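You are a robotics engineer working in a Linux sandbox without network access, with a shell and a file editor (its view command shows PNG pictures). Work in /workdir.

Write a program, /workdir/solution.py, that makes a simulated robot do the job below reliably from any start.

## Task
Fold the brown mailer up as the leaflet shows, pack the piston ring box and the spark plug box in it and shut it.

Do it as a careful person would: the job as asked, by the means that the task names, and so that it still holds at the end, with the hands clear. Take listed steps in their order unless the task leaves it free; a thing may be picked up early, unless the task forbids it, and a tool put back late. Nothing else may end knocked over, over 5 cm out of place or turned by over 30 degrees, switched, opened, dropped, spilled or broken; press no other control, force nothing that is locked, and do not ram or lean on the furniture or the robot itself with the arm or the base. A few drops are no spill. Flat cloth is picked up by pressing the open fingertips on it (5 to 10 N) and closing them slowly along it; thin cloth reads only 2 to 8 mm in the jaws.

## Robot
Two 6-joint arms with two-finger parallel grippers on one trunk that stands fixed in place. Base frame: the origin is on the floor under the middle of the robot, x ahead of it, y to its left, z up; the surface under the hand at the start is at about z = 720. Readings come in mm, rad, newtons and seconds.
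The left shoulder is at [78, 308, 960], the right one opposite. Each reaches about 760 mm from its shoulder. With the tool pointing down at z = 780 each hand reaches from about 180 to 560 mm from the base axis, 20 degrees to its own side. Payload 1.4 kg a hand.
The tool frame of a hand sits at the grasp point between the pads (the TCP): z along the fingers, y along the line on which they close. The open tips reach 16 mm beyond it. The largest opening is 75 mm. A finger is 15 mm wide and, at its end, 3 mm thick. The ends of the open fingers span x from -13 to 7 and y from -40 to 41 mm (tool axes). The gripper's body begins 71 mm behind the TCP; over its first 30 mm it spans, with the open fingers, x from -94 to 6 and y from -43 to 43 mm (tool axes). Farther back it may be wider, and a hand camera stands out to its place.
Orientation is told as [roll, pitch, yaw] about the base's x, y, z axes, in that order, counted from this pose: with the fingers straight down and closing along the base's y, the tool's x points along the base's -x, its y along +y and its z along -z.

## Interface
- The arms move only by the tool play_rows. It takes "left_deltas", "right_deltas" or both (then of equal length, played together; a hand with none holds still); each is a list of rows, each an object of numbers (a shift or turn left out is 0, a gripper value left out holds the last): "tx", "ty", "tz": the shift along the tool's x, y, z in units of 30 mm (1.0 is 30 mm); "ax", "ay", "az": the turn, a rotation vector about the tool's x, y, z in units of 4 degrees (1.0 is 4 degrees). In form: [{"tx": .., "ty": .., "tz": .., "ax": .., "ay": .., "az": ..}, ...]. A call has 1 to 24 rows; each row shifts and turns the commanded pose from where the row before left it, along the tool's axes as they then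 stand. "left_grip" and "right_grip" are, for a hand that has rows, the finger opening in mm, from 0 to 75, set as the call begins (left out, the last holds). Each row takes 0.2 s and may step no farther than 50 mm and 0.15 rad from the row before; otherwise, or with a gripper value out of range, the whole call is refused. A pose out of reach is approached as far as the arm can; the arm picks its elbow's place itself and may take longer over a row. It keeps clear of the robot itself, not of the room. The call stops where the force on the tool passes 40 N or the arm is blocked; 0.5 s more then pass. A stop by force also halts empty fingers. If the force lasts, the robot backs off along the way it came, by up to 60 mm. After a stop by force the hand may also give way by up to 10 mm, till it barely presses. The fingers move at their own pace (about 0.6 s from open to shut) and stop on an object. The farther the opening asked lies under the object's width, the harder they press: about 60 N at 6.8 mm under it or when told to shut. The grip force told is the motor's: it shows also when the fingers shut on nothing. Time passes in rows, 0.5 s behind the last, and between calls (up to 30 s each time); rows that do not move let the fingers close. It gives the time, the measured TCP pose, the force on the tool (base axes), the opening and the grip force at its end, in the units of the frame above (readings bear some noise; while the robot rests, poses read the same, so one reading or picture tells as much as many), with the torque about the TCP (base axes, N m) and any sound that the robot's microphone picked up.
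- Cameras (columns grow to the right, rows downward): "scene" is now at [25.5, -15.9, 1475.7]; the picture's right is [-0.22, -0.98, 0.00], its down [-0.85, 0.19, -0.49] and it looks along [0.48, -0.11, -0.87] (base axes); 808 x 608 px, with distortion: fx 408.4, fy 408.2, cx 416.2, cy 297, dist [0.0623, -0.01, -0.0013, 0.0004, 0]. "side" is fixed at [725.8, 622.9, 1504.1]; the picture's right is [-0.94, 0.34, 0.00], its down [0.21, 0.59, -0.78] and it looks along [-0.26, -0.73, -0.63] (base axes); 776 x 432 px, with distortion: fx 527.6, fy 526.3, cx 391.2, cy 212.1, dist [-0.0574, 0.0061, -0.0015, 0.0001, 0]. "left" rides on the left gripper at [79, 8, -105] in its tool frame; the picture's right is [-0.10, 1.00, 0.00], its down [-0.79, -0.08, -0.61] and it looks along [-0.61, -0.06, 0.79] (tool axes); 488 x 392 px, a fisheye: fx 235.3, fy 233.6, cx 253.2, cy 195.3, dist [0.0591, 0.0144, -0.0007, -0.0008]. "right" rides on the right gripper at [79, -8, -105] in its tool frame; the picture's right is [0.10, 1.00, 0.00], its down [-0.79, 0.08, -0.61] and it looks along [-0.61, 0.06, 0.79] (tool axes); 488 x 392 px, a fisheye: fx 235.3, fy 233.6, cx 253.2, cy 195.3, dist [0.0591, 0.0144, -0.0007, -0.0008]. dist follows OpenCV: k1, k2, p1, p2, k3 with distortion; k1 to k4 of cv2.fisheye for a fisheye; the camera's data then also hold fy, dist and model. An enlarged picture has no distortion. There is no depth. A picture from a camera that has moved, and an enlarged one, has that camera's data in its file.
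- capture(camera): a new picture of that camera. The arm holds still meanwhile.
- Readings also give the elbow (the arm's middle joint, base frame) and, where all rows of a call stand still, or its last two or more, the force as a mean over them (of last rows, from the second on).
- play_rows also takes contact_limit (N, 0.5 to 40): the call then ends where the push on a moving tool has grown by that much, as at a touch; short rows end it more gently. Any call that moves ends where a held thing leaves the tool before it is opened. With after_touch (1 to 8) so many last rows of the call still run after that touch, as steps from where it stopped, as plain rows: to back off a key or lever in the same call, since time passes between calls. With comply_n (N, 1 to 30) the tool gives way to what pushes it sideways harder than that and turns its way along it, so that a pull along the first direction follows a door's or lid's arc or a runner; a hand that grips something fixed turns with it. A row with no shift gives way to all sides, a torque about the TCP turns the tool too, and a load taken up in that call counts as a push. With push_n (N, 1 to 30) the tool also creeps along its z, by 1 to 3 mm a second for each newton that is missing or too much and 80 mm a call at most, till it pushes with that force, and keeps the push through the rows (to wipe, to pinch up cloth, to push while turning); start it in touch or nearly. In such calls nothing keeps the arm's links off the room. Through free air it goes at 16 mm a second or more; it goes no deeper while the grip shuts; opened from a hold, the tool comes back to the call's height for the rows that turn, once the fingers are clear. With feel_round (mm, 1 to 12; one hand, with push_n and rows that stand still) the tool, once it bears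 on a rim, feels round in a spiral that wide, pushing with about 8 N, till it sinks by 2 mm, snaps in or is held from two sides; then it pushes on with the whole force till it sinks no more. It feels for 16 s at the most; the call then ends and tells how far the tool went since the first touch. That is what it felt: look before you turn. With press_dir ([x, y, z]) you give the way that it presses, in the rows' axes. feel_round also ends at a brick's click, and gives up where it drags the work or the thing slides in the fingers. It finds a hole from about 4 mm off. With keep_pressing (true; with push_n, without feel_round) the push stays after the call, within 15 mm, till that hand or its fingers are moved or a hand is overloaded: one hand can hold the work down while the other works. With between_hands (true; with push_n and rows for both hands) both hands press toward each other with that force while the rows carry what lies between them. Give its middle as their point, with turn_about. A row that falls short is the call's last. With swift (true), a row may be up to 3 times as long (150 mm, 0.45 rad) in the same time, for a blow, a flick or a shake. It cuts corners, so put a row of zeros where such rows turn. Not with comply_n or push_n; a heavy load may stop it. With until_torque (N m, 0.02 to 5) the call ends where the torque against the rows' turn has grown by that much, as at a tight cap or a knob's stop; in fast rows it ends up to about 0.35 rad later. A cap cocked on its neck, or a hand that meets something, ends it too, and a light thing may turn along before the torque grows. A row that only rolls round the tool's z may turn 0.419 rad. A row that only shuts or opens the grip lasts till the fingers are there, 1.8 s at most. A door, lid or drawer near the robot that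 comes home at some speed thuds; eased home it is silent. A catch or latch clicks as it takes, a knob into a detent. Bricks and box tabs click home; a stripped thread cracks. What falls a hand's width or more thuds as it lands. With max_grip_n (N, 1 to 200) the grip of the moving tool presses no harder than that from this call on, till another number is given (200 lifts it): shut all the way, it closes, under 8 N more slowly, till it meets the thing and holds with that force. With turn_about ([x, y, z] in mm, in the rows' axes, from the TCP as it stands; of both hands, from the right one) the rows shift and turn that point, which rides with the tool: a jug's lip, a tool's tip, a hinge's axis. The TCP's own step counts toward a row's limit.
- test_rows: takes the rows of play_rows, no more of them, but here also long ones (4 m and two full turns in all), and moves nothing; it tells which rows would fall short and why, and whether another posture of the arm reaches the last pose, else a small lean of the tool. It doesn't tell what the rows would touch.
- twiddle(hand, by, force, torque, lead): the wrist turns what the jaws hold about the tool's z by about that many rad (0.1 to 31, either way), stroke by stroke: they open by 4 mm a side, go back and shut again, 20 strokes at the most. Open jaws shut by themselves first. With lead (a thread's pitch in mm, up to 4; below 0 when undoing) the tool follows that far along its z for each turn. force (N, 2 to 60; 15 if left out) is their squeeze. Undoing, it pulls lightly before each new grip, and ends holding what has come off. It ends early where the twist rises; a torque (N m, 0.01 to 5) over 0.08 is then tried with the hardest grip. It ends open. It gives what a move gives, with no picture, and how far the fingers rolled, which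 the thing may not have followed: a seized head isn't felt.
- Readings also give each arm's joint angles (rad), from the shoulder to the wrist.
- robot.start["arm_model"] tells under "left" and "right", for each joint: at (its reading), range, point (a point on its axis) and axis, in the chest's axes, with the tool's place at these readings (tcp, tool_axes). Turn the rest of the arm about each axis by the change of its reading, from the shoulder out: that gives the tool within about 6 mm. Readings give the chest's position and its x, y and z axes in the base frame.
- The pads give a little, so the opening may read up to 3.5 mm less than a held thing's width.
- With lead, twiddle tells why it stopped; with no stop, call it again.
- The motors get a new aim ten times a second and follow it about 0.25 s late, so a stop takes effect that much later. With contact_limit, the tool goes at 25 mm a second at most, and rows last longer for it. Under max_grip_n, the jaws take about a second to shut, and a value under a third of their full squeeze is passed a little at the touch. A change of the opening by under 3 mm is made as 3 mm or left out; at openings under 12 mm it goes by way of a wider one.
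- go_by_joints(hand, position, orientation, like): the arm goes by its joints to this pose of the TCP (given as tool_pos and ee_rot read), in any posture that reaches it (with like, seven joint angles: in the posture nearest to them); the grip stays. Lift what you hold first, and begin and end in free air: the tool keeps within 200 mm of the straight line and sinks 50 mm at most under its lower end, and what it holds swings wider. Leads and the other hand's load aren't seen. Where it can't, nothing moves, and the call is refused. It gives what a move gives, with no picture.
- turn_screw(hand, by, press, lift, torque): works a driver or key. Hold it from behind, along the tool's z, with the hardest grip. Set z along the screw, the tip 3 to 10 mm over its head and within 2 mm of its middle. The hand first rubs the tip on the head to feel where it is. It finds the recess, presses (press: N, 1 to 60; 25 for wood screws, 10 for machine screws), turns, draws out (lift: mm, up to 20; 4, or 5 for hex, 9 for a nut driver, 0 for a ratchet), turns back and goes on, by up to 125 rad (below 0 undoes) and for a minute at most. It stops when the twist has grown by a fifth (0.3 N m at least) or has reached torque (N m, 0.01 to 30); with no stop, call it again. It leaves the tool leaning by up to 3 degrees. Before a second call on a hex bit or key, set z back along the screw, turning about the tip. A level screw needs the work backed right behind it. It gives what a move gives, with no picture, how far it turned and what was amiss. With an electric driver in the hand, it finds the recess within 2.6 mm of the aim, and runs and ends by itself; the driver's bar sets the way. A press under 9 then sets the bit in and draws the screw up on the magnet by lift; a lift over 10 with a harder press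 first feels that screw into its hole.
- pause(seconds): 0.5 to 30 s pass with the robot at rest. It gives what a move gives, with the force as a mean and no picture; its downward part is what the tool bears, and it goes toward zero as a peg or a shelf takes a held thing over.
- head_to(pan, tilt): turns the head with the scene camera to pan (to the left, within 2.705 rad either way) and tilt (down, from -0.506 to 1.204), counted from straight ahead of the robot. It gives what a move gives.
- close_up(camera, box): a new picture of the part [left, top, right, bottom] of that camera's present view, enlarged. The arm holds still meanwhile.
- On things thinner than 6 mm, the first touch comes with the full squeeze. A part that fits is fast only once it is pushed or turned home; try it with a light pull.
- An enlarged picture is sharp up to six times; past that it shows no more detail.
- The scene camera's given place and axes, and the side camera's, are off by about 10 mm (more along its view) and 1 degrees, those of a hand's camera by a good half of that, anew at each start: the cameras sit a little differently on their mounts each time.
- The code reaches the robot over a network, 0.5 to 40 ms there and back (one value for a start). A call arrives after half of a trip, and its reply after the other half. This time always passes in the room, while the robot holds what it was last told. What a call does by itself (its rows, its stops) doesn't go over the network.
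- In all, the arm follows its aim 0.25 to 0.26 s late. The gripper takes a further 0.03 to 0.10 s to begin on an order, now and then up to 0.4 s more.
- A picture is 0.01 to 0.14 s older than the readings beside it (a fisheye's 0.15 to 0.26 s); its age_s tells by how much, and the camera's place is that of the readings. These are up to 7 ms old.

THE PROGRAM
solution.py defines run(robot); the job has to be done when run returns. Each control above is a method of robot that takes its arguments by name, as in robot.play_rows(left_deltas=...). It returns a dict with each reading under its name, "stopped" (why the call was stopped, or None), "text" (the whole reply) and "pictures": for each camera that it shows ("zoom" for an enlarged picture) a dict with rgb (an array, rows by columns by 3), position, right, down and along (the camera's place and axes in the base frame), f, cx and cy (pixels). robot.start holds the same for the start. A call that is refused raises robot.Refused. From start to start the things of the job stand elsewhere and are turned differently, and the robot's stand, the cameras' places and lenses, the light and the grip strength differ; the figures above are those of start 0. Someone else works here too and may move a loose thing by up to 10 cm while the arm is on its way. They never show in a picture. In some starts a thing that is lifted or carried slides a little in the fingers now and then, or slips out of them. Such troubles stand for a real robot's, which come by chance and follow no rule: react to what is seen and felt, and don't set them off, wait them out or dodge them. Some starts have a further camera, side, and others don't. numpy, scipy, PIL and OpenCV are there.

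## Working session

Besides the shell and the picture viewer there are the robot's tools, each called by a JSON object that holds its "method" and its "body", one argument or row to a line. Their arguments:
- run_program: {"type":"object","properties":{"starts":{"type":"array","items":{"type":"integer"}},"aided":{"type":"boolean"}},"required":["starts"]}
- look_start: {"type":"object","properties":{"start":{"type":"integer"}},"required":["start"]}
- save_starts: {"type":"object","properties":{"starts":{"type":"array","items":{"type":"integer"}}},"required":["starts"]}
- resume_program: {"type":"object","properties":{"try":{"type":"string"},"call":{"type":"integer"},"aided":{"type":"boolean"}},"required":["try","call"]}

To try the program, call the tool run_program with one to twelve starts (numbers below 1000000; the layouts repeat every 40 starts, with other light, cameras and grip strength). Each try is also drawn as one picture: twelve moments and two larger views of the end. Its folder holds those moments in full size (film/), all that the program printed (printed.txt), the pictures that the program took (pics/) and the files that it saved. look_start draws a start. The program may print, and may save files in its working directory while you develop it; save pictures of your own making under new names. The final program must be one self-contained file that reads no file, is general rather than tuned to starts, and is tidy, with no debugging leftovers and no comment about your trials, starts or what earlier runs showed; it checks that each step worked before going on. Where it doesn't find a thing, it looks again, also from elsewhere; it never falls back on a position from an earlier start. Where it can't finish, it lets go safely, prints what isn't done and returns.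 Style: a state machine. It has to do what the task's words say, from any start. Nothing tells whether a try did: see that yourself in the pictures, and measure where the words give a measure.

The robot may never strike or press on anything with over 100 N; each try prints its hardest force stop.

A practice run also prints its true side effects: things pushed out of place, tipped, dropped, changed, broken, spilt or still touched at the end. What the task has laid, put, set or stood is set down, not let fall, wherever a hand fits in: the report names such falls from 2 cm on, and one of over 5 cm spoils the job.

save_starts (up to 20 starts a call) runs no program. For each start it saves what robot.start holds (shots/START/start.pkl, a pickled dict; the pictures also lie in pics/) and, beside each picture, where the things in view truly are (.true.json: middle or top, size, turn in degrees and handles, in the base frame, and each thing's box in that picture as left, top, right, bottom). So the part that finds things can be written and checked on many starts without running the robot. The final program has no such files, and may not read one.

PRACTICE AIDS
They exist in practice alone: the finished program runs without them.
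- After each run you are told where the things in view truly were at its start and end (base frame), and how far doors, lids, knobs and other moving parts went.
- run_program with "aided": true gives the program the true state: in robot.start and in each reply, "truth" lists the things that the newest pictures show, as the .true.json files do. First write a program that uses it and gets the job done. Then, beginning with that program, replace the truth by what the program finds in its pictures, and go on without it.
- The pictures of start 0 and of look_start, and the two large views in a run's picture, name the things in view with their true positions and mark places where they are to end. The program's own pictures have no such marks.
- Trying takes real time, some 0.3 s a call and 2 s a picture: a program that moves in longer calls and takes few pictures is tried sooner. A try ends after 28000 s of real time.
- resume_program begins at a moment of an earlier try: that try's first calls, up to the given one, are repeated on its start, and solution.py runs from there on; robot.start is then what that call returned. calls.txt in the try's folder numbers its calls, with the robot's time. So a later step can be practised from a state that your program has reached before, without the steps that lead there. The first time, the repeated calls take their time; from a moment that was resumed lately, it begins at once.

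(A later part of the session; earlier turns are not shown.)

```bash
cd /workdir && wc -l src/*.py && cat src/p5_job.py
```

```text
   305 src/p1_arm.py
   185 src/p2_mailer.py
   461 src/p3_sight.py
   346 src/p4_motion.py
   846 src/p5_job.py
  2143 total
# ------------------------------------------------------------------ the job

STAGES = ("back_wall", "front_wall", "left_ears", "right_ears", "right_side", "left_side", "pack",
          "tuck_flap", "first_wing", "second_wing", "shut")
PATIENCE = 4            # setbacks that a stage may have
WORK_YAW = -90
HOVER = 42
TO_FRONT, TO_BACK = 270, 90
DRAG_POINTS = [(0, 0), (0, 158), (0, 232)] + [(side * x, y) for side in (LEFT, RIGHT) for x, y in
                                              ((180, 0), (115, 0), (102, -77), (102, 77), (97, 163))]
RAISED = {"back wall": 18, "front wall": 25}        # from these angles on the fingers get behind a wall
SETTING_TIME = 12
PACKING_TILT = 38
HELD_FRONT = 87.5
FOLD_DEPTH, FOLD_SLANT = 36, 24
FLAP_END, FORK_GAP, ROLL_GAP = 207.8, 40, 52


@dataclass
class Stroke:
    """How the left hand pushes a panel round; the right hand does it mirrored.

    A row gives the hinge's angle, the moment it takes (N mm), the point of the blank that is touched,
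    and the hand's lean there. `give` is how far the hinge itself yields along Y, in mm for each newton;
    `gain` is by which share the push grows for each mm that the hand lags.
    """
    rows: tuple
    face: int = 1
    give: float = 0.0
    gain: float = 0.0

    def spot(self, side, hinge, angles, effort=0.0, off=0.0):
        keys, *columns = np.transpose(self.rows)
        moment, x, y, toward, tilt, camera = (np.interp(angles[hinge], keys, column) for column in columns)
        point = vec(-side * x, y, 0)
        lever = np.linalg.norm(np.cross(point - PANELS[hinge].pivot, PANELS[hinge].axis))
        axes = lean(toward, tilt, camera) if side == LEFT else lean(180 - toward, tilt, 180 - camera)
        spot = against(angles, point[:2], axes, effort * moment / lever, off, self.face)
        return replace(spot, point=spot.point + self.give * spot.force * Y)


BACK_WALL = Stroke(((20, 120, -52, 222, 35, 55, 305), (60, 120, -52, 222, 25, 62, 295), (100, 150, -52, 222, 17, 64, 287),
                    (122, 150, -52, 170, 10, 52, 280), (131, 150, -45, 100, 0, 32, 272), (140, 375, -45, 98, 0, 22, 270)))
LID_BACK = Stroke(((62, 0, -20, 232, 65, 50, 245),), face=-1)
FRONT_WALL = Stroke(((40, 160, 20, -78, 52, 31, 199), (85, 160, 20, -94, 34, 43, 217), (120, 160, 20, -94, 31, 39, 234),
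                     (152, 160, 20, -94, 48, 33, 238)))
FRONT_EAR = Stroke(((0, 36, -118, -78, 0, 32, 290), (75, 36, -118, -78, 25, 27, 270), (152, 36, -118, -78, 20, 20, 270)))
BACK_EAR = Stroke(((-20, 36, -118, 78, 0, 62, 232), (20, 36, -118, 78, 9, 60, 242), (75, 36, -118, 78, 44, 55, 243),
                   (152, 36, -118, 78, 82, 36, 271)))
FLAT_EAR = Stroke(((0, 30, -118, -68, 200, 8, 270),), face=-1)
TUCK_FLAP = Stroke(((0, 400, -15, 254, 4, 60, 267), (25, 270, -15, 254, 5, 52, 268), (45, 170, -15, 253, 5, 45, 269),
                    (90, 120, -15, 249, 22, 32, 249), (122, 110, -15, 248, 40, 30, 244)), give=1.5, gain=0.04)
LID_WING = Stroke(((0, 60, -116, 163, 0, 51, 221), (50, 60, -116, 163, 21, 49, 227), (100, 60, -116, 163, 44, 55, 171),
                   (153, 60, -116, 163, 84, 62, 143)))
LAST_WING = Stroke(((0, 60, -116, 163, 10, 55, 215), (50, 60, -116, 163, 25, 49, 212), (100, 60, -116, 163, 40, 52, 167),
                    (153, 60, -116, 163, 58, 63, 137)), give=3)


def across_side(side, inward, backward):
    """Fingers that close across a side wall, their tips tilted toward the middle and toward the lid."""
    return about(X, backward) @ lean(outward(-side), inward, TO_FRONT)


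def side_angles(side, outer, top, inner):
    return {sided(side, "outer wall"): outer, sided(side, "wall top"): top, sided(side, "inner wall"): inner}


def outward(side):
    """The bearing of one side in the mailer's frame."""
    return 0 if side == RIGHT else 180


def shovel_spot(side, angle):
    """The shut fingers under a side flap, whose end lies on them."""
    tilt, backward, force = (np.interp(angle, (20, 45, 70, 92), values) for values in
                             ((43, 40, 30, 14), (21, 20, 20, 24), (0.3, 1, 1.2, 1.2)))
    axes = across_side(side, tilt, backward)
    place, panel = on_panel(sided(side, "inner wall"), side_angles(side, angle, 0, 0), side * FLAP_END, -24)
    return Spot(place, axes, force * panel[:, 2], pad(axes, 14, -side * X) - 22 * Z)


def roll_spot(side, top):
    """The inner finger of the open hand behind the inner wall, to push it over the ears."""
    axes = across_side(side, np.interp(top, (0, 45, 90), (14, 8, 0)), 24)
    spot = against(side_angles(side, 91, top, 0), (side * 189, -18), axes, np.interp(top, (0, 25), (1.2, 2.8)))
    return replace(spot, tip=pad(axes, ROLL_GAP, -side * X))


def hold_spot(side, angles):
    """The hand astride the front wall, which it keeps a little short of upright to let the inner wall pass.

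    Once the tuck flap is folded forward the hand leans more, to stay under it.
    """
    x, z, slant = (46, 34, 36) if angles["tuck flap"] < 30 else (38, 44, 50)
    return Spot(vec(side * x, -51.8, z), about(X, 90 - HELD_FRONT) @ lean(outward(-side), slant, outward(side)))


def astride_spot(side, x, z, down=0.0):
    return Spot(vec(side * x, np.interp(z, (10, 34), (-13, -18)), z), across_side(side, 0, 24), -down * Z)


def lid_hold_spot(side, x=66, z=86, slant=64):
    """The hand astride a flat wing, its tips on the lid and the rest of it clear of the tuck flap."""
    return Spot(vec(side * x, 51.5, z), lean(outward(-side), slant, outward(side)))


def fold_spot(side, lid, tuck, gap, down=0.0, closing=0.0):
    """The open hand over the fold between lid and tuck flap, its front finger on the flap."""
    place, _ = on_panel("tuck flap", {"back wall": 90, "lid": lid, "tuck flap": tuck}, 0, 207 + FOLD_DEPTH, -CARD / 2)
    axes = about(X, max(0, lid + tuck / 2 - 90)) @ lean(outward(-side), FOLD_SLANT, outward(side))
    return Spot(place + 1.5 * Z, axes, down * axes[:, 2] - closing * about(X, lid)[:, 1], pad(axes, gap, -Y))


def lid_spot(side, lid, tilt, gap, closing):
    """The same hand with its back finger on the lid."""
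    place, panel = on_panel("lid", {"back wall": 90, "lid": lid}, 0, 207 - FOLD_DEPTH, -CARD / 2)
    axes = about(X, tilt) @ lean(outward(-side), FOLD_SLANT, outward(side))
    return Spot(place + 1.5 * Z, axes, closing * panel[:, 2], pad(axes, gap, Y))


def pad(axes, gap, toward):
    """The end of the pad of that finger which lies toward a direction."""
    return TIP + Y * np.sign(axes[:, 1] @ toward) * gap / 2


def between(first, last, share):
    return Mailer(first.centre + (last.centre - first.centre) * share,
                  first.yaw + wrapped(last.yaw - first.yaw) * share)


class Job(Watcher):
    """The state machine: each state is a method that gives the name of the next."""

    def __init__(self, robot):
        super().__init__(robot)
        self.parcels = [Parcel("piston ring box", vec(66, 55, 16), True, -19),
                        Parcel("spark plug box", vec(85, 24, 20), False, 34)]
        self.state, self.stage = "find", STAGES[0]
        self.target = None

    def run(self):
        setbacks = Counter()
        while self.state != "done":
            try:
                self.state = self.step()
            except (Setback, self.robot.Refused) as reason:
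                print(f"Setback in {self.state}: {reason}")
                setbacks[self.stage] += 1
                if setbacks[self.stage] > PATIENCE:
                    return self.give_up()
                self.state = "recover"
        print("The mailer is folded, packed and shut.")

    def step(self):
        if self.state in STAGES:
            self.stage = self.state
            if not self.in_place():
                raise Setback("the mailer has wandered off")
        return getattr(self, self.state)()

    def let_go(self):
        """Sets down what is carried and draws both hands out of the work, the one that holds the mailer last."""
        arms = sorted(self.arms.values(), key=lambda arm: arm is self.arms.get(self.pinning))
        self.pinning = None
        for parcel in self.parcels:
            parcel.held = False
        for arm in arms:
            arm.start_over()
            if arm.goal.point[2] < BENCH + 180:
                self.set_grip(arm, min(75, arm.gap + 20))
                way = Z if arm.goal.axes[2, 2] < -0.75 else -arm.goal.axes[:, 2]
                spots = [arm.goal.shifted(by * way) for by in (20, 40, 60, 75)]
                self.move(arm, [arm.goal, *takewhile(lambda spot: arm.margin(spot) > 0, spots)])
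        for arm in arms:
            self.rest(arm)
            self.go_by_joints(arm, rest_spot(arm.name))

    def recover(self):
        self.let_go()
        if self.target is None:
            return "find"
        self.look()
        self.look_at_parcels()
        return "park"

    def give_up(self):
        print("Not done:", ", ".join(STAGES[STAGES.index(self.stage):]).replace("_", " "))
        try:
            self.let_go()
        except (Setback, self.robot.Refused) as reason:
            print(f"The hands are not clear: {reason}")

    # -------------------------------------------------------------- making room

    def find(self):
        self.survey()
        places = [Mailer(vec(x, y, BENCH), WORK_YAW) for x in range(400, 470, 5) for y in range(-130, 45, 5)]
        places = [place for place in places if self.depth(place.to_base(FLOOR_CORNERS)).min() > 5]
        if not places:
            raise Setback("there is no room on the bench")
        self.target = min(places, key=lambda place: np.hypot(3 * (place.centre[0] - 400), place.centre[1] - 10)
                          + 3 * max(0, self.depth(place.centre) - 168))
        return "park"

    def grasp_spot(self, parcel, camera, tilt):
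        """The hand across a box, its tips tilted away from the camera's side."""
        point = parcel.centre + (4 + 6 * np.sin(np.radians(tilt)) - parcel.size[2] / 2) * Z - heading(camera) * tilt / 6
        return Spot(point, lean(camera + 180, tilt, camera))

    def room_over(self, arm, spot):
        return min(self.room_at(arm, where, 75) for where in (spot, spot.shifted(HOVER * Z)))

    def can_stand(self, arm, spot, gap, parcel):
        """Whether a hand gets to a spot by a box without touching the other box or the mailer."""
        if self.room_at(arm, spot, gap) <= 0:
            return False
        balls = arm_balls(arm.name, arm.joints_for(spot), gap)
        return (all(other.gap_to(balls) > 0 for other in self.parcels if other.name != parcel.name)
                and min(self.mailer.gaps_to(balls).values()) > -2 * CARD)

    def grasps(self, parcel, tilts, quarters=(0, 2)):
        """The ways to take a box, as (arm, camera bearing, tilt), the best first; odd quarters take it by its ends."""
        found = []
        for arm, quarter, tilt in product(self.arms.values(), quarters, tilts):
            spot = self.grasp_spot(parcel, parcel.yaw + 90 * quarter, tilt)
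            room = self.room_over(arm, spot)
            if room > 0 and parcel.size[1 - quarter % 2] < 70 and self.can_stand(arm, spot, 75, parcel):
                found.append((room - abs(tilt - 20) / 200 - quarter % 2 * 0.3, arm, parcel.yaw + 90 * quarter, tilt))
        return [way[1:] for way in sorted(found, key=lambda way: -way[0])]

    def lies_free(self, parcel, spare):
        """Whether a box is well on the bench and clear of the other one and of the mailer."""
        ball = parcel.ball()
        return (30 + spare < self.depth(parcel.centre) < 360 - spare
                and all(other.gap_to(ball) > 2 * spare for other in self.parcels if other.name != parcel.name)
                and min(self.mailer.gaps_to(ball).values()) > spare)

    def out_of_the_way(self, parcel, spare):
        """Whether a box leaves room for the mailer on its way to its place, and for the hands there."""
        (x, y, _), ball = self.target.from_base(parcel.centre), parcel.ball()
        return (max(y - 170, abs(x) - 295) > ball[0, 3] + spare
                and all(min(between(self.mailer, self.target, share).gaps_to(ball).values()) > 4 + spare
                        for share in np.linspace(0, 1, 5)))

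    def take_parcel(self, parcel, arm, camera, tilt):
        self.travel(arm, self.grasp_spot(parcel, camera, tilt).shifted(HOVER * Z), grip=75)
        yaw = parcel.yaw
        self.sight_parcel(arm, parcel)
        spot = self.grasp_spot(parcel, camera + wrapped(parcel.yaw - yaw, 90), tilt)
        for height in (20, 0):
            self.move(arm, [spot.shifted(height * Z)])
            self.settle(arm, 2)
        self.set_grip(arm, 0, squeeze=14)
        self.tell(arm, "gripped")
        if abs(arm.gap - parcel.extent(spot.axes[:, 1])) > 8:
            raise Setback(f"the {parcel.name} is not in the fingers")
        parcel.held = True

    def carry(self, parcel, grasp, place):
        arm = grasp[0]
        self.take_parcel(parcel, *grasp)
        self.move(arm, [arm.goal.shifted(HOVER * Z)], pace=20)
        self.travel(arm, place.shifted(HOVER * Z))
        self.move(arm, [place.shifted(6 * Z)])
        self.move(arm, [replace(place, force=-2 * Z)], pace=4)
        self.set_grip(arm, 75)
        parcel.held, parcel.centre = False, parcel.lying_at(*place.tcp[:2]).centre
        self.move(arm, [place.shifted(HOVER * Z)])
        self.rest(arm)

    def shove_spot(self, parcel, shove, arm, tilt, camera):
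        """The shut fingers, stretched out, just behind that face of a box from which it is shoved."""
        away, way = bearing(parcel.centre - arm_base(arm.name)), unit(shove)
        face = parcel.centre - way * parcel.extent(way) / 2 + (10 - parcel.size[2] / 2) * Z
        spots = [Spot(face - behind * way, lean(away, tilt, away + 180 + camera)) for behind in range(8, 40, 2)]
        return next((spot for spot in spots if parcel.gap_to(arm_balls(arm.name, arm.joints_for(spot), 0)) > 3), spots[-1])

    def shove_nearer(self, parcel):
        """Slides a box that no hand can take toward a shoulder."""
        def distance(shove):
            return min(np.linalg.norm(parcel.centre + shove - arm_base(name)) for name in SIDES)

        shoves = [length * heading(parcel.yaw + 90 * quarter) for length in (80, 55, 30) for quarter in range(4)]
        shoves = [shove for shove in shoves if self.lies_free(replace(parcel, centre=parcel.centre + shove), 0)]
        attitudes = ((30, 0), (40, 0), (48, 0), (58, 55), (58, -55), (62, 82), (62, -82))
        for shove, attitude, arm in product(sorted(shoves, key=distance), attitudes, self.arms.values()):
            spot = self.shove_spot(parcel, shove, arm, *attitude)
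            if all(self.can_stand(arm, spot.shifted(by), 0, parcel) for by in (0 * Z, HOVER * Z, 1.1 * shove)):
                self.travel(arm, spot.shifted(HOVER * Z), grip=0)
                self.sight_parcel(arm, parcel)
< truncated lines 298-543 >
...     arm, end = self.arms[side], 1 if wall == "back wall" else -1
        ear = sided(side, wall.replace("wall", "ear"))
        self.pin(-side, standing(vec(0, 5 * end, CARD), lean(90 - 60 * side, 28, outward(-side))), 0, 20)
        for push in (3.6, 4.4, 3.0):
            if self.mailer.angles[ear] < 10:
                self.lift_ear(side, ear, end * 75, push)
        if self.mailer.angles[ear] < 10:
            raise Setback(f"the {ear} does not come up")
        now = max(0, self.mailer.angles[wall])
        gap, axes = 30, self.ear_hold(wall, side, 0, 30, 0).axes
        under = [Spot(vec(side * x, end * 79, z), axes, tip=pad(axes, gap, -Z)) for x, z in ((150, 22), (136, 4.5), (112, 4.5))]
        under = [spot.turned(PANELS[wall].pivot, about(end * X, now)) for spot in under]
        self.travel(arm, self.mailer.placed(under[0]), grip=gap)
        self.sight(arm)
        self.work(arm, under[1:2])
        self.settle(arm)
        self.work(arm, under[2:] + [hold(now)], pace=6)
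        self.set_grip(arm, 3.5)
        self.belief.loosen([hinge_index(wall)], 15)
        self.work(arm, [hold(angle) for angle in steps(now, 90, 6)], pace=8)
        self.call("pause", seconds=5)
        self.work(arm, [hold(angle) for angle in steps(90, 46, 8)], pace=8)
        self.set_grip(arm, 20)
        self.work(arm, [hold(46).shifted(-45 * hold(46).axes[:, 2])])
        self.expect({wall: 36, ear: 20})
        self.look()
        if self.mailer.angles[wall] < RAISED[wall]:
            raise Setback(f"the {wall} has not come up")

    def pin_flap(self, side):
        if self.pinning != side or self.arms[side].gap < 60:
            x = next((x for x in (190, 170, 135) if self.depth(self.mailer.to_base(side * x * X)) > 12), 115)
            self.pin(side, standing(vec(side * x, 0, CARD), lean(outward(-side), 28, outward(side))), 66, 18)

    def back_wall(self):
        if self.mailer.angles["back wall"] < RAISED["back wall"]:
            self.raise_wall("back wall", LEFT if self.mailer.centre[1] > -70 else RIGHT)
        self.pin_flap(RIGHT)
        self.expect({sided(side, "back ear"): -5 for side in (LEFT, RIGHT)})
        self.crease(LEFT, "back wall", BACK_WALL, 85)
        self.push(LEFT, "back wall", LID_BACK, 62, 70, 0)
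        return "front_wall"

    def front_wall(self):
        if self.mailer.angles["front wall"] < RAISED["front wall"]:
            self.raise_wall("front wall", LEFT)
        self.pin_flap(RIGHT)
        if self.mailer.angles["front wall"] < 77 and self.mailer.angles["left front ear"] > 8:
            self.push(LEFT, "left front ear", FLAT_EAR, -6, 0, 1)
        self.crease(LEFT, "front wall", FRONT_WALL, 77)
        return "left_ears"

    def ears(self, side):
        self.pin_flap(-side)
        self.crease(side, sided(side, "front ear"), FRONT_EAR, 78)
        self.crease(side, sided(side, "back ear"), BACK_EAR, 78)

    def left_ears(self):
        self.ears(LEFT)
        return "right_ears"

    def right_ears(self):
        self.ears(RIGHT)
        return "right_side"

    def square_up(self, side):
        """Short of upright, the back wall's ears stand too high for the side walls to close over them."""
        for aim in (90, 92, 94):
            if self.mailer.angles["back wall"] < 87:
                self.push(side, "back wall", BACK_WALL, aim, 88, 0)

    def pinch(self, side, spot, down):
        """Shuts a hand on the card at a spot, and presses the mailer on the bench with it."""
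        arm = self.arms[side]
        self.sight(arm)
        self.work(arm, [spot])
        self.settle(arm, 1.5)
        if np.linalg.norm(arm.miss()) > 8:
            raise Setback(f"the {arm.name} hand is held up")
        self.set_grip(arm, 0, squeeze=40)
        if arm.gap < 1:
            raise Setback(f"the {arm.name} hand has shut on nothing")
        self.pinning = side
        self.move(arm, [replace(arm.spot(), force=-down * Z)])
        self.tell(arm, "hold")

    def hold(self, side):
        """One hand takes the mailer by its front wall, however that leans, and sets the wall upright."""
        arm, foot = self.arms[side], vec(0, -HALF_DEPTH, CARD / 2)
        self.unpin()
        self.make_way(self.other(arm))
        slant = about(X, HELD_FRONT - self.mailer.angles["front wall"])
        leaning = hold_spot(side, self.mailer.angles).turned(foot, slant)
        self.travel(arm, self.mailer.placed(leaning.shifted(55 * slant[:, 2])), grip=36)
        self.pinch(side, leaning, 12)
        self.move(arm, [arm.goal.turned(self.mailer.to_base(foot), self.mailer.axes @ slant.T @ self.mailer.axes.T)], pace=5)
        self.expect({"front wall": HELD_FRONT}, 4)
        self.look()

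    def tip_up(self, level, angles):
        """The holding hand turns the mailer about the edge of its own side."""
        edge, axis = self.mailer.to_base(self.pinning * HALF_WIDTH * X), self.mailer.axes @ Y * self.pinning
        self.move(self.arms[self.pinning], [level.shifted(0 * Z).turned(edge, about(axis, angle)) for angle in angles])

    def get_under(self, side, tilt):
        """The holding hand tips the mailer up till the other gets under a side flap; says whether the flap lies on it."""
        arm, holder, flap = self.arms[side], self.arms[-side], sided(side, "inner wall")
        under, level = shovel_spot(side, 20).shifted(0 * Z), holder.goal
        self.travel(arm, self.mailer.placed(under.shifted(34 * side * X + 20 * Z)), grip=0)
        self.sight(arm)
        self.work(arm, [under.shifted(34 * side * X)])
        self.tip_up(level, steps(0, tilt, 3))
        self.work(arm, [under])
        self.tip_up(level, steps(tilt, 0, 4)[1:])
        self.move(holder, [level])
        self.expect(side_angles(side, 13, 7, 6), 5)
        self.look()
        return on_panel(flap, self.mailer.angles, side * FLAP_END, 0)[0][2] > 20

    def raise_side(self, side):
        arm = self.arms[side]
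        if not any(self.get_under(side, tilt) for tilt in (13, 18, 23)):
            raise Setback(f"the {arm.name} flap does not come up")
        self.work(arm, [shovel_spot(side, angle) for angle in steps(20, 92, 6)], pace=12)
        self.tell(arm, "raised")
        self.call("pause", seconds=SETTING_TIME)

    def roll_side(self, side):
        """The open hand rolls the inner wall over the ears and goes down astride of it."""
        arm = self.arms[side]
        self.work(arm, [roll_spot(side, angle) for angle in steps(0, 90, 8)], grip=ROLL_GAP)
        self.settle(arm, 2)
        self.work(arm, [astride_spot(side, 65, 52, 3), astride_spot(side, 63, 34, 3)], pace=6)
        self.tell(arm, "astride")
        self.set_grip(arm, 42)
        self.work(arm, [astride_spot(side, 70, 32)])
        self.set_grip(arm, 31)
        self.work(arm, [astride_spot(side, 73, 30), astride_spot(side, 76, 12)], pace=6)
        self.settle(arm, 2)
        self.peek("low")

    def seat_tab(self, side):
        """A squeeze slides the tab over the floor to its slot; a light grip then draws it down till it clicks."""
        arm, clicks = self.arms[side], self.clicks
        for grip, down in ((3, 10), (7, 16), (12, 20), (3, 14), (18, 22)):
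            self.set_grip(arm, 0, squeeze=58)
            self.work(arm, [astride_spot(side, 81, 13)], pace=5)
            self.set_grip(arm, 0, squeeze=grip)
            self.work(arm, [astride_spot(side, 81, 11, down)], pace=4)
            self.tell(arm, "pressed")
            self.work(arm, [astride_spot(side, 81, 10)])
            if self.clicks > clicks:
                break
            self.set_grip(arm, 24)
            self.work(arm, [astride_spot(side, 77, 13)])
            self.settle(arm, 2)
        else:
            raise Setback("the tab does not click")
        self.set_grip(arm, 28)
        self.work(arm, [astride_spot(side, 82, 34), astride_spot(side, 82, 80)])
        self.expect(side_angles(side, 90, 81, 98), 1)

    def fold_side(self, side):
        self.hold(-side)
        self.square_up(side)
        self.raise_side(side)
        self.roll_side(side)
        self.seat_tab(side)
        self.unpin()
        for arm in self.arms.values():
            self.make_way(arm)
        self.look()

    def right_side(self):
        self.fold_side(RIGHT)
        return "left_side"

    def left_side(self):
        self.fold_side(LEFT)
        return "pack"

    # -------------------------------------------------------------- packing

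    def put_in(self, parcel, arm):
        """Carries a held box in over a side wall, sees how it sits in the fingers, and sets it down."""
        side, half = SIDES[arm.name], parcel.size[2] / 2
        spot = self.grasp_spot(replace(parcel, centre=vec(parcel.berth, 2, CARD + half)), TO_FRONT, PACKING_TILT)
        above = spot.shifted(vec(0, -10, 76))
        self.move(arm, [arm.goal.shifted(90 * Z)], pace=20)
        self.travel(arm, self.mailer.placed(above.shifted(vec(-side * 215 - parcel.berth, 0, 15))))
        self.work(arm, [above], pace=25)
        self.settle(arm, 2.5)
        parcel.centre, parcel.yaw = self.mailer.to_base(vec(parcel.berth, -8, 76 + CARD + half)) - arm.miss(), self.mailer.yaw + 90
        before, view = arm.spot().point, self.sight(arm, parcel.balls())
        parcel.centre = parcel.centre + arm.spot().point - before
        view.balls = self.hiding(arm)
        found, score = fit_parcel(view, view.camera(self.belief.state), parcel, 16, 10)
        slid = np.clip((found.centre - parcel.centre) @ self.mailer.axes[:, 1], -8, 8) * (score > GOOD_PARCEL)
        self.note("in hand", round(score, 2), (found.centre - parcel.centre) @ self.mailer.axes, found.yaw - parcel.yaw)
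        spot = spot.shifted(-slid * Y)
        self.work(arm, [spot.shifted(66 * Z)])
        self.settle(arm, 1.5)
        self.work(arm, [spot.shifted(6 * Z)], pace=8)
        self.tell(arm, "inside")
        self.work(arm, [spot.shifted(vec(0, 2, 4))])
        self.settle(arm, 1.5)
        self.work(arm, [replace(spot.shifted(2 * Y), force=-2 * Z)], pace=3)
        self.tell(arm, "down")
        self.set_grip(arm, parcel.size[1] + 11)
        parcel.held, parcel.packed = False, True
        parcel.centre = self.mailer.to_base(vec(parcel.berth, 4, CARD + half))
        self.work(arm, [spot.shifted(vec(0, -1, 30)), above])
        view = self.sight(arm, parcel.balls())
        view.balls = self.hiding(arm)
        found, score = fit_parcel(view, view.camera(self.belief.state), parcel, 16, 10)
        self.note("packed", round(score, 2), self.mailer.from_base(found.centre), wrapped(found.yaw - self.mailer.yaw - 90, 180))
        self.peek("packed")

    def pack(self):
        for parcel in self.parcels:
            if not parcel.packed:
                for arm in self.arms.values():
                    self.rest(arm)
                self.look()
                self.look_at_parcels()
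                grasps = self.grasps(parcel, [PACKING_TILT])
                if not grasps:
                    raise Setback(f"the {parcel.name} cannot be taken where it lies")
                self.take_parcel(parcel, *grasps[0])
                self.put_in(parcel, grasps[0][0])
        for arm in self.arms.values():
            self.make_way(arm)
        self.look()
        return "tuck_flap"

    # -------------------------------------------------------------- shutting

    def hold_lid(self, side):
        self.make_way(self.arms[-side])
        self.travel(self.arms[side], self.mailer.placed(lid_hold_spot(side, 138, 135, 50)), grip=40)
        self.pinch(side, lid_hold_spot(side), 14)

    def tuck_flap(self):
        self.hold_lid(RIGHT)
        self.crease(LEFT, "tuck flap", TUCK_FLAP, 66)
        return "first_wing"

    def first_wing(self):
        if not self.pinning:
            self.hold_lid(RIGHT)
        self.crease(LEFT, "left lid wing", LID_WING, 86)
        return "second_wing"

    def second_wing(self):
        self.hold(LEFT)
        self.crease(RIGHT, "right lid wing", LAST_WING, 78)
        self.unpin()
        for arm in self.arms.values():
            self.make_way(arm)
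        self.look()
        return "shut"

    def tuck_in(self, side):
        """The open hand takes the fold between lid and tuck flap, and swings it on till the flap is behind the front wall."""
        arm, lid, tuck = self.arms[side], self.mailer.angles["lid"], self.mailer.angles["tuck flap"]
        first = fold_spot(side, lid, tuck, 54)
        self.travel(arm, self.mailer.placed(first.shifted(25 * Z)), grip=54)
        self.sight(arm)
        self.work(arm, [first.shifted(6 * Z)])
        self.settle(arm, 1.5)
        self.work(arm, [fold_spot(side, lid, angle, 54, 3 * min(1, (angle - tuck) / 15)) for angle in steps(tuck, 105, 6)], pace=6)
        for least, tuck, gap, closing in ((10, 117, 43, 0.7), (25, 127, 33, 2)):
            self.work(arm, [fold_spot(side, max(lid, least), tuck, gap, 2.5, closing)], pace=6, grip=gap, squeeze=12)
        self.peek("vee")
        effort = self.drive(arm, lambda angle, effort: fold_spot(side, angle, 127, 33, 1.5, 2.5 * effort),
                            steps(max(lid, 25), 72, 5), 1, 0.07)
        self.peek("72")
        for tilt, gap in ((29, 40), (15, 49), (0, 60)):
            effort = self.drive(arm, lambda angle, effort: lid_spot(side, angle, tilt, gap, 3.5 * effort), [70], effort, 0.07, grip=gap)
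        self.work(arm, [lid_spot(side, angle, 0, 60, 4 * effort) for angle in steps(70, 90, 5)], pace=5)

    def shut(self):
        lid, tuck = self.mailer.angles["lid"], self.mailer.angles["tuck flap"]
        spots = [lambda side: fold_spot(side, lid, tuck, 54).shifted(25 * Z), lambda side: fold_spot(side, 72, 127, 33)]
        side = max(self.arms, key=lambda side: min(self.arms[side].margin(self.mailer.placed(spot(side))) for spot in spots))
        arm = self.arms[side]
        if lid < 74:
            self.tuck_in(side)
        else:
            self.travel(arm, self.mailer.placed(lid_spot(side, lid, 0, 60, 0).shifted(25 * Z)), grip=60)
            self.sight(arm)
            self.work(arm, [lid_spot(side, angle, 0, 60, 4) for angle in steps(lid, 90, 5)], pace=5)
        self.work(arm, [lid_spot(side, 90, 0, 60, 14)])
        self.call("pause", seconds=SETTING_TIME)
        self.work(arm, [lid_spot(side, 90, 0, 60, 0), lid_spot(side, 90, 0, 60, 0).shifted(50 * Z)], pace=8)
        self.expect({"lid": 88, "tuck flap": 90}, 3)
        self.travel(arm, self.mailer.placed(Spot(vec(side * 150, 0, 130), lean(outward(-side), 40, outward(side)))), grip=75)
        self.look()
        self.expect({"lid": 86}, 10)
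        self.sight(arm)
        self.note("shut", {k: round(self.mailer.angles[k], 1) for k in ("front wall", "back wall", "lid", "tuck flap")})
        if self.mailer.angles["back wall"] + self.mailer.angles["lid"] < 173:
            raise Setback("the lid does not stay shut")
        for arm in self.arms.values():
            self.rest(arm)
        self.peek("end")
        return "done"


def run(robot):
    Job(robot).run()
```

```bash
cd /workdir && sed -n 262,515p src/p5_job.py
```

```text
        self.move(arm, [arm.goal.shifted(HOVER * Z)], pace=20)
        self.travel(arm, place.shifted(HOVER * Z))
        self.move(arm, [place.shifted(6 * Z)])
        self.move(arm, [replace(place, force=-2 * Z)], pace=4)
        self.set_grip(arm, 75)
        parcel.held, parcel.centre = False, parcel.lying_at(*place.tcp[:2]).centre
        self.move(arm, [place.shifted(HOVER * Z)])
        self.rest(arm)

    def shove_spot(self, parcel, shove, arm, tilt, camera):
        """The shut fingers, stretched out, just behind that face of a box from which it is shoved."""
        away, way = bearing(parcel.centre - arm_base(arm.name)), unit(shove)
        face = parcel.centre - way * parcel.extent(way) / 2 + (10 - parcel.size[2] / 2) * Z
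        spots = [Spot(face - behind * way, lean(away, tilt, away + 180 + camera)) for behind in range(8, 40, 2)]
        return next((spot for spot in spots if parcel.gap_to(arm_balls(arm.name, arm.joints_for(spot), 0)) > 3), spots[-1])

    def shove_nearer(self, parcel):
        """Slides a box that no hand can take toward a shoulder."""
        def distance(shove):
            return min(np.linalg.norm(parcel.centre + shove - arm_base(name)) for name in SIDES)

        shoves = [length * heading(parcel.yaw + 90 * quarter) for length in (80, 55, 30) for quarter in range(4)]
        shoves = [shove for shove in shoves if self.lies_free(replace(parcel, centre=parcel.centre + shove), 0)]
        attitudes = ((30, 0), (40, 0), (48, 0), (58, 55), (58, -55), (62, 82), (62, -82))
        for shove, attitude, arm in product(sorted(shoves, key=distance), attitudes, self.arms.values()):
            spot = self.shove_spot(parcel, shove, arm, *attitude)
            if all(self.can_stand(arm, spot.shifted(by), 0, parcel) for by in (0 * Z, HOVER * Z, 1.1 * shove)):
                self.travel(arm, spot.shifted(HOVER * Z), grip=0)
                self.sight_parcel(arm, parcel)
                spot = self.shove_spot(parcel, shove, arm, *attitude)
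                for height in (18, 0):
                    self.move(arm, [spot.shifted(height * Z)])
                    self.settle(arm, 2)
                self.move(arm, [spot.shifted(1.1 * shove), spot.shifted(shove), spot.shifted(shove + HOVER * Z)], pace=7)
                parcel.centre = parcel.centre + shove
                return self.rest(arm)
        raise Setback(f"the {parcel.name} is out of reach")

    def put_aside(self, parcel):
        """Takes a box out of the way to where it can be taken for packing, else to where the left hand gets at it."""
        places = [parcel.lying_at(x, y) for x in range(400, 720, 15) for y in range(-150, 420, 15)]
        places.sort(key=lambda place: np.linalg.norm(place.centre - arm_base("left")))
        grasps = self.grasps(parcel, (10, 20, 30, 38, 45, 51), range(4))
        final = [place for place in places if 45 < self.depth(place.centre) < 345 and self.out_of_the_way(place, 14)]
        for choice, takers in ((final, SIDES), (places, ["left"])):
            choice = list(islice((place for place in choice if self.lies_free(place, 16)), 60))
            for (arm, camera, tilt), place, swing in product(grasps, choice, (0, 35, -35, 70, -70)):
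                toward = bearing(arm_base(arm.name) - place.centre) + swing
                spot, there = self.grasp_spot(place, toward, tilt), replace(place, yaw=parcel.yaw + toward - camera)
                if self.room_over(arm, spot) > 0 and all(
                        any(taker.name in takers for taker, *_ in self.grasps(replace(there, yaw=there.yaw + off), [PACKING_TILT]))
                        for off in (-12, 12)):
                    return self.carry(parcel, (arm, camera, tilt), spot)
        self.shove_nearer(parcel)

    def park(self):
        for _ in range(8):
            in_the_way = [parcel for parcel in self.parcels if not parcel.packed
                          and not (self.out_of_the_way(parcel, 0) and self.grasps(parcel, [PACKING_TILT]))]
            if not in_the_way:
                return "drag"
            self.put_aside(min(in_the_way, key=lambda parcel: np.linalg.norm(parcel.centre - arm_base("left"))))
            self.look_at_parcels()
        raise Setback("the boxes are still in the way")

    def drag_spots(self, arm, point, swing, poses):
        """One fingertip on a point of the blank, for each of the blank's poses; the hand leans, to be soft."""
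        spots = []
        for pose in poses:
            place = pose.to_base(vec(*point, CARD))
            away = bearing(place - arm_base(arm.name))
            spots.append(standing(place, lean(away + swing, 42, away + 180)))
        return spots

    def can_drag(self, point, poses):
        """Whether a fingertip on a point stays over the bench, and on flat card even if the blank follows only a third."""
        flat = [index for index, (axes, _) in enumerate(panel_frames(self.mailer.angles).values()) if axes[2, 2] > 0.99]
        places = np.array([pose.to_base(vec(*point, 0)) for pose in poses])
        slipped = between(poses[0], poses[-1], 1 / 3).from_base(places[-1] + 6 * np.array([X, -X, Y, -Y]))
        return np.isin(panel_at(np.vstack([vec(*point, 0), slipped])), flat).all() and self.depth(places).min() > 12

    def drag_holds(self, poses):
        """How well both arms can slide the blank through the poses, and for each its point and swing."""
        points = [point for point in DRAG_POINTS if self.can_drag(point, poses)]
        choices = []
        for arm in self.arms.values():
            holds = []
            for point, swing in product(points, (-90, -45, 0, 45, 90)):
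                spots = self.drag_spots(arm, point, swing, poses)
                balls = [arm_balls(arm.name, arm.joints_for(spot), 0) for spot in spots]
                room = min(self.room_at(arm, spot, 0) for spot in spots)
                holds.append((min(room, (min(self.mailer.gaps_to(balls[0]).values()) + 5) / 10), point, swing, balls))
            choices.append(sorted(holds, key=lambda hold: -hold[0])[:20])

        def merit(pair):
            left, right = pair
            apart = min(gap_between(*balls) for balls in zip(left[3], right[3]))
            spread = np.linalg.norm(np.subtract(left[1], right[1]))
            return min(left[0], right[0], (apart - 40) / 100, (spread - 150) / 500) + spread / 5000

        best = max(product(*choices), key=merit, default=None)
        return (merit(best), [hold[1:3] for hold in best]) if best else (-np.inf, None)

    def slide(self, paths):
        """Fingertips that press on the blank carry it along their paths, and rise from it."""
        commands = {}
        for arm, spots in paths.items():
            pulls = [unit(new.point - old.point) * min(3.3, 1.1 * row + 1) for row, (old, new) in enumerate(zip(spots, spots[1:]))]
            commands[arm] = [arm.step_to(replace(spot, force=pull - 6 * Z)) for spot, pull in zip(spots, pulls + pulls[-1:])]
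        self.play_together(commands)
        ends = {arm: arm.spot(arm.goal.tip).point * (1, 1, 0) + spots[-1].point * Z for arm, spots in paths.items()}
        self.play_together({arm: arm.follow([replace(arm.goal, point=end + up * Z, force=-down * Z)
                                             for up, down in ((0, 4), (8, 0), (30, 0))], 15) for arm, end in ends.items()})

    def way_to_target(self, share=1.0):
        return [between(self.mailer, self.target, part) for part in np.linspace(0, share, 21)]

    def slide_flat(self):
        """Slides the blank as far toward its place as is safe in one go; gives the pose that it should get to."""
        legs = []
        for share in (1, 0.7, 0.5, 0.35, 0.2):
            poses = self.way_to_target(share)
            legs.append((*self.drag_holds(poses[::5]), poses))
            if legs[-1][0] > 0:
                break
        merit, holds, poses = max(legs, key=lambda leg: leg[0])
        self.note("leg", [round(leg[0], 2) for leg in legs], holds)
        if holds is None:
            raise Setback("the mailer cannot be slid")
        paths = {arm: self.drag_spots(arm, *hold, poses) for arm, hold in zip(self.arms.values(), holds)}
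        for arm, spots in paths.items():
            self.travel(arm, spots[0].shifted(HOVER * Z), grip=0)
            self.sight(arm)
        for arm, spots in paths.items():
            self.touch_down(arm, spots[0], 6)
        self.slide(paths)
        return poses[-1]

    def slide_by_wall(self):
        poses = self.way_to_target()
        paths = {side: [pose.placed(hold_spot(side, self.mailer.angles)) for pose in poses] for side in self.arms}
        side = max(paths, key=lambda side: min(self.room_at(self.arms[side], spot, 36) for spot in paths[side][::5]))
        self.hold(side)
        self.move(self.arms[side], paths[side])
        self.unpin()
        return poses[-1]

    def in_place(self, within=36, turned=10):
        """Whether the mailer lies where the work is planned; once its lid is coming down it stays where it is."""
        return self.mailer.angles["lid"] > 40 or (np.linalg.norm(self.target.centre - self.mailer.centre) < within
                                                  and abs(wrapped(self.target.yaw - self.mailer.yaw)) < turned)

    def drag(self):
        for tries in range(10):
            begun = self.mailer.angles["back wall"] > 8
            if self.in_place(min(28, 12 + 2 * tries), min(7, 3 + tries / 2)) or begun and self.in_place(30 + tries / 2, 8 + tries / 5):
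                return self.stage
            pose = self.slide_flat() if self.mailer.angles["front wall"] < 70 else self.slide_by_wall()
            self.belief.expect(PLACE, (*pose.centre[:2], pose.yaw), (6, 6, 3))
            self.adopt()
            for arm in self.arms.values():
                self.rest(arm)
            self.search_mailer()
            self.look()
        raise Setback("the mailer does not get to its place")

    # -------------------------------------------------------------- strokes

    def pin(self, side, spot, gap, force=16):
        """Holds the mailer down with one hand."""
        arm = self.arms[side]
        self.unpin()
        self.make_way(self.other(arm))
        self.travel(arm, self.mailer.placed(spot.shifted(-25 * spot.axes[:, 2])), grip=gap)
        self.sight(arm)
        self.touch_down(arm, self.mailer.placed(spot), force)
        self.tell(arm, "pin")
        self.pinning = side

    def make_way(self, arm):
        side = SIDES[arm.name]
        spot = self.mailer.placed(Spot(vec(-side * 215, -20, 150), lean(0, 0, 270 - side * 20)))
        self.travel(arm, spot if self.room_at(arm, spot, arm.gap) > 0 else rest_spot(arm.name))

    def unpin(self):
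        if self.pinning:
            arm, self.pinning = self.arms[self.pinning], None
            if arm.goal.point[2] < BENCH + 15:
                self.move(arm, [arm.goal.shifted(0 * Z), arm.goal.shifted(15 * Z)])
            else:
                self.move(arm, [arm.goal.shifted(0 * Z)])
                self.set_grip(arm, 24)
                self.move(arm, [arm.goal.shifted(48 * Z if arm.goal.point[2] < BENCH + HEIGHT else -80 * arm.goal.axes[:, 2])])

    def catch_edge(self, arm, spot, out, push):
        """Lands the outer finger beside an edge of the flat card and presses its pad on that edge."""
        landing = spot.shifted(4.5 * out)
        self.travel(arm, self.mailer.placed(landing.shifted(30 * Z)), grip=FORK_GAP)
        self.sight(arm)
        self.work(arm, [landing.shifted(7 * Z)])
        self.settle(arm)
        self.work(arm, [replace(landing, force=-4 * Z)], pace=2.5)
        self.work(arm, [replace(spot, force=-down * Z - push * out) for down in (4, 3, 2, 1)], pace=2)

    def lift_ear(self, side, ear, y, push):
        """Friction carries the ear's edge up with the pad that presses on it."""
        axes, point, out, path = lean(outward(-side), 10, TO_FRONT), (side * (EAR_HINGE + EAR_LENGTH), y), side * X, []
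        tip = pad(axes, FORK_GAP, out)
        self.catch_edge(self.arms[side], Spot(vec(*point, 0), axes, tip=tip), out, push)
        for angle in steps(0, 42, 6):
            place, panel = on_panel(ear, {**self.mailer.angles, ear: angle}, *point)
            path.append(Spot(place - Z, axes, panel @ (0.8 * min(1, angle / 15) * Z - push * out), tip))
        self.work(self.arms[side], path, pace=5)
        self.work(self.arms[side], [path[-1].shifted(0 * Z), path[-1].shifted(18 * out)])
        self.expect({ear: 17})
        self.look()

    def drive(self, arm, path, angles, effort, gain, **options):
        """Follows path(angle, effort) and pushes the harder the more the hand lags; gives the effort that it took."""
        for piece in np.array_split(angles, max(1, len(angles) // 2 * (gain > 0))):
            for _ in range(4):
                self.work(arm, [path(angle, effort) for angle in piece], pace=14, **options)
                lag, piece, options = gain * arm.miss() @ unit(arm.goal.force), piece[-1:], {}
                effort = np.clip(effort + lag, effort / 1.5, 2.2)
                if lag < 0.22:
                    break
        return effort

    def push(self, side, hinge, stroke, aim, goal, effort):
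        """Pushes a panel on to `aim`, from where its hinge springs back to about `goal`."""
        def spot(angle, effort=0.0, off=0.0):
            return stroke.spot(side, hinge, {**self.mailer.angles, hinge: angle}, effort, off)

        arm, now = self.arms[side], self.mailer.angles[hinge]
        first = spot(now, off=10)
        self.travel(arm, self.mailer.placed(first.shifted(-35 * first.axes[:, 2])), grip=0)
        self.sight(arm)
        self.work(arm, [first])
        self.settle(arm, 2.5)
        effort = self.drive(arm, lambda angle, effort: spot(angle, effort * min(1, abs(angle - now) / 40)),
                            steps(now, aim, 6), effort, stroke.gain)
        self.tell(arm, "pushed")
        self.peek("pushed")
        if aim > goal + 20:
            self.call("pause", seconds=SETTING_TIME)
        last = spot(goal, off=10)
        self.work(arm, [spot(angle, 0.4 * effort * (angle == aim)) for angle in steps(aim, goal, 8)]
                  + [last, last.shifted(-35 * last.axes[:, 2])], pace=16)
        self.expect({hinge: (2 * goal + now) / 3}, 8 + abs(goal - now) / 4)
        self.look()

    def crease(self, side, hinge, stroke, enough):
        """Folds a panel far over, so that it stays about square."""
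        for effort in (1, 1.2):
```

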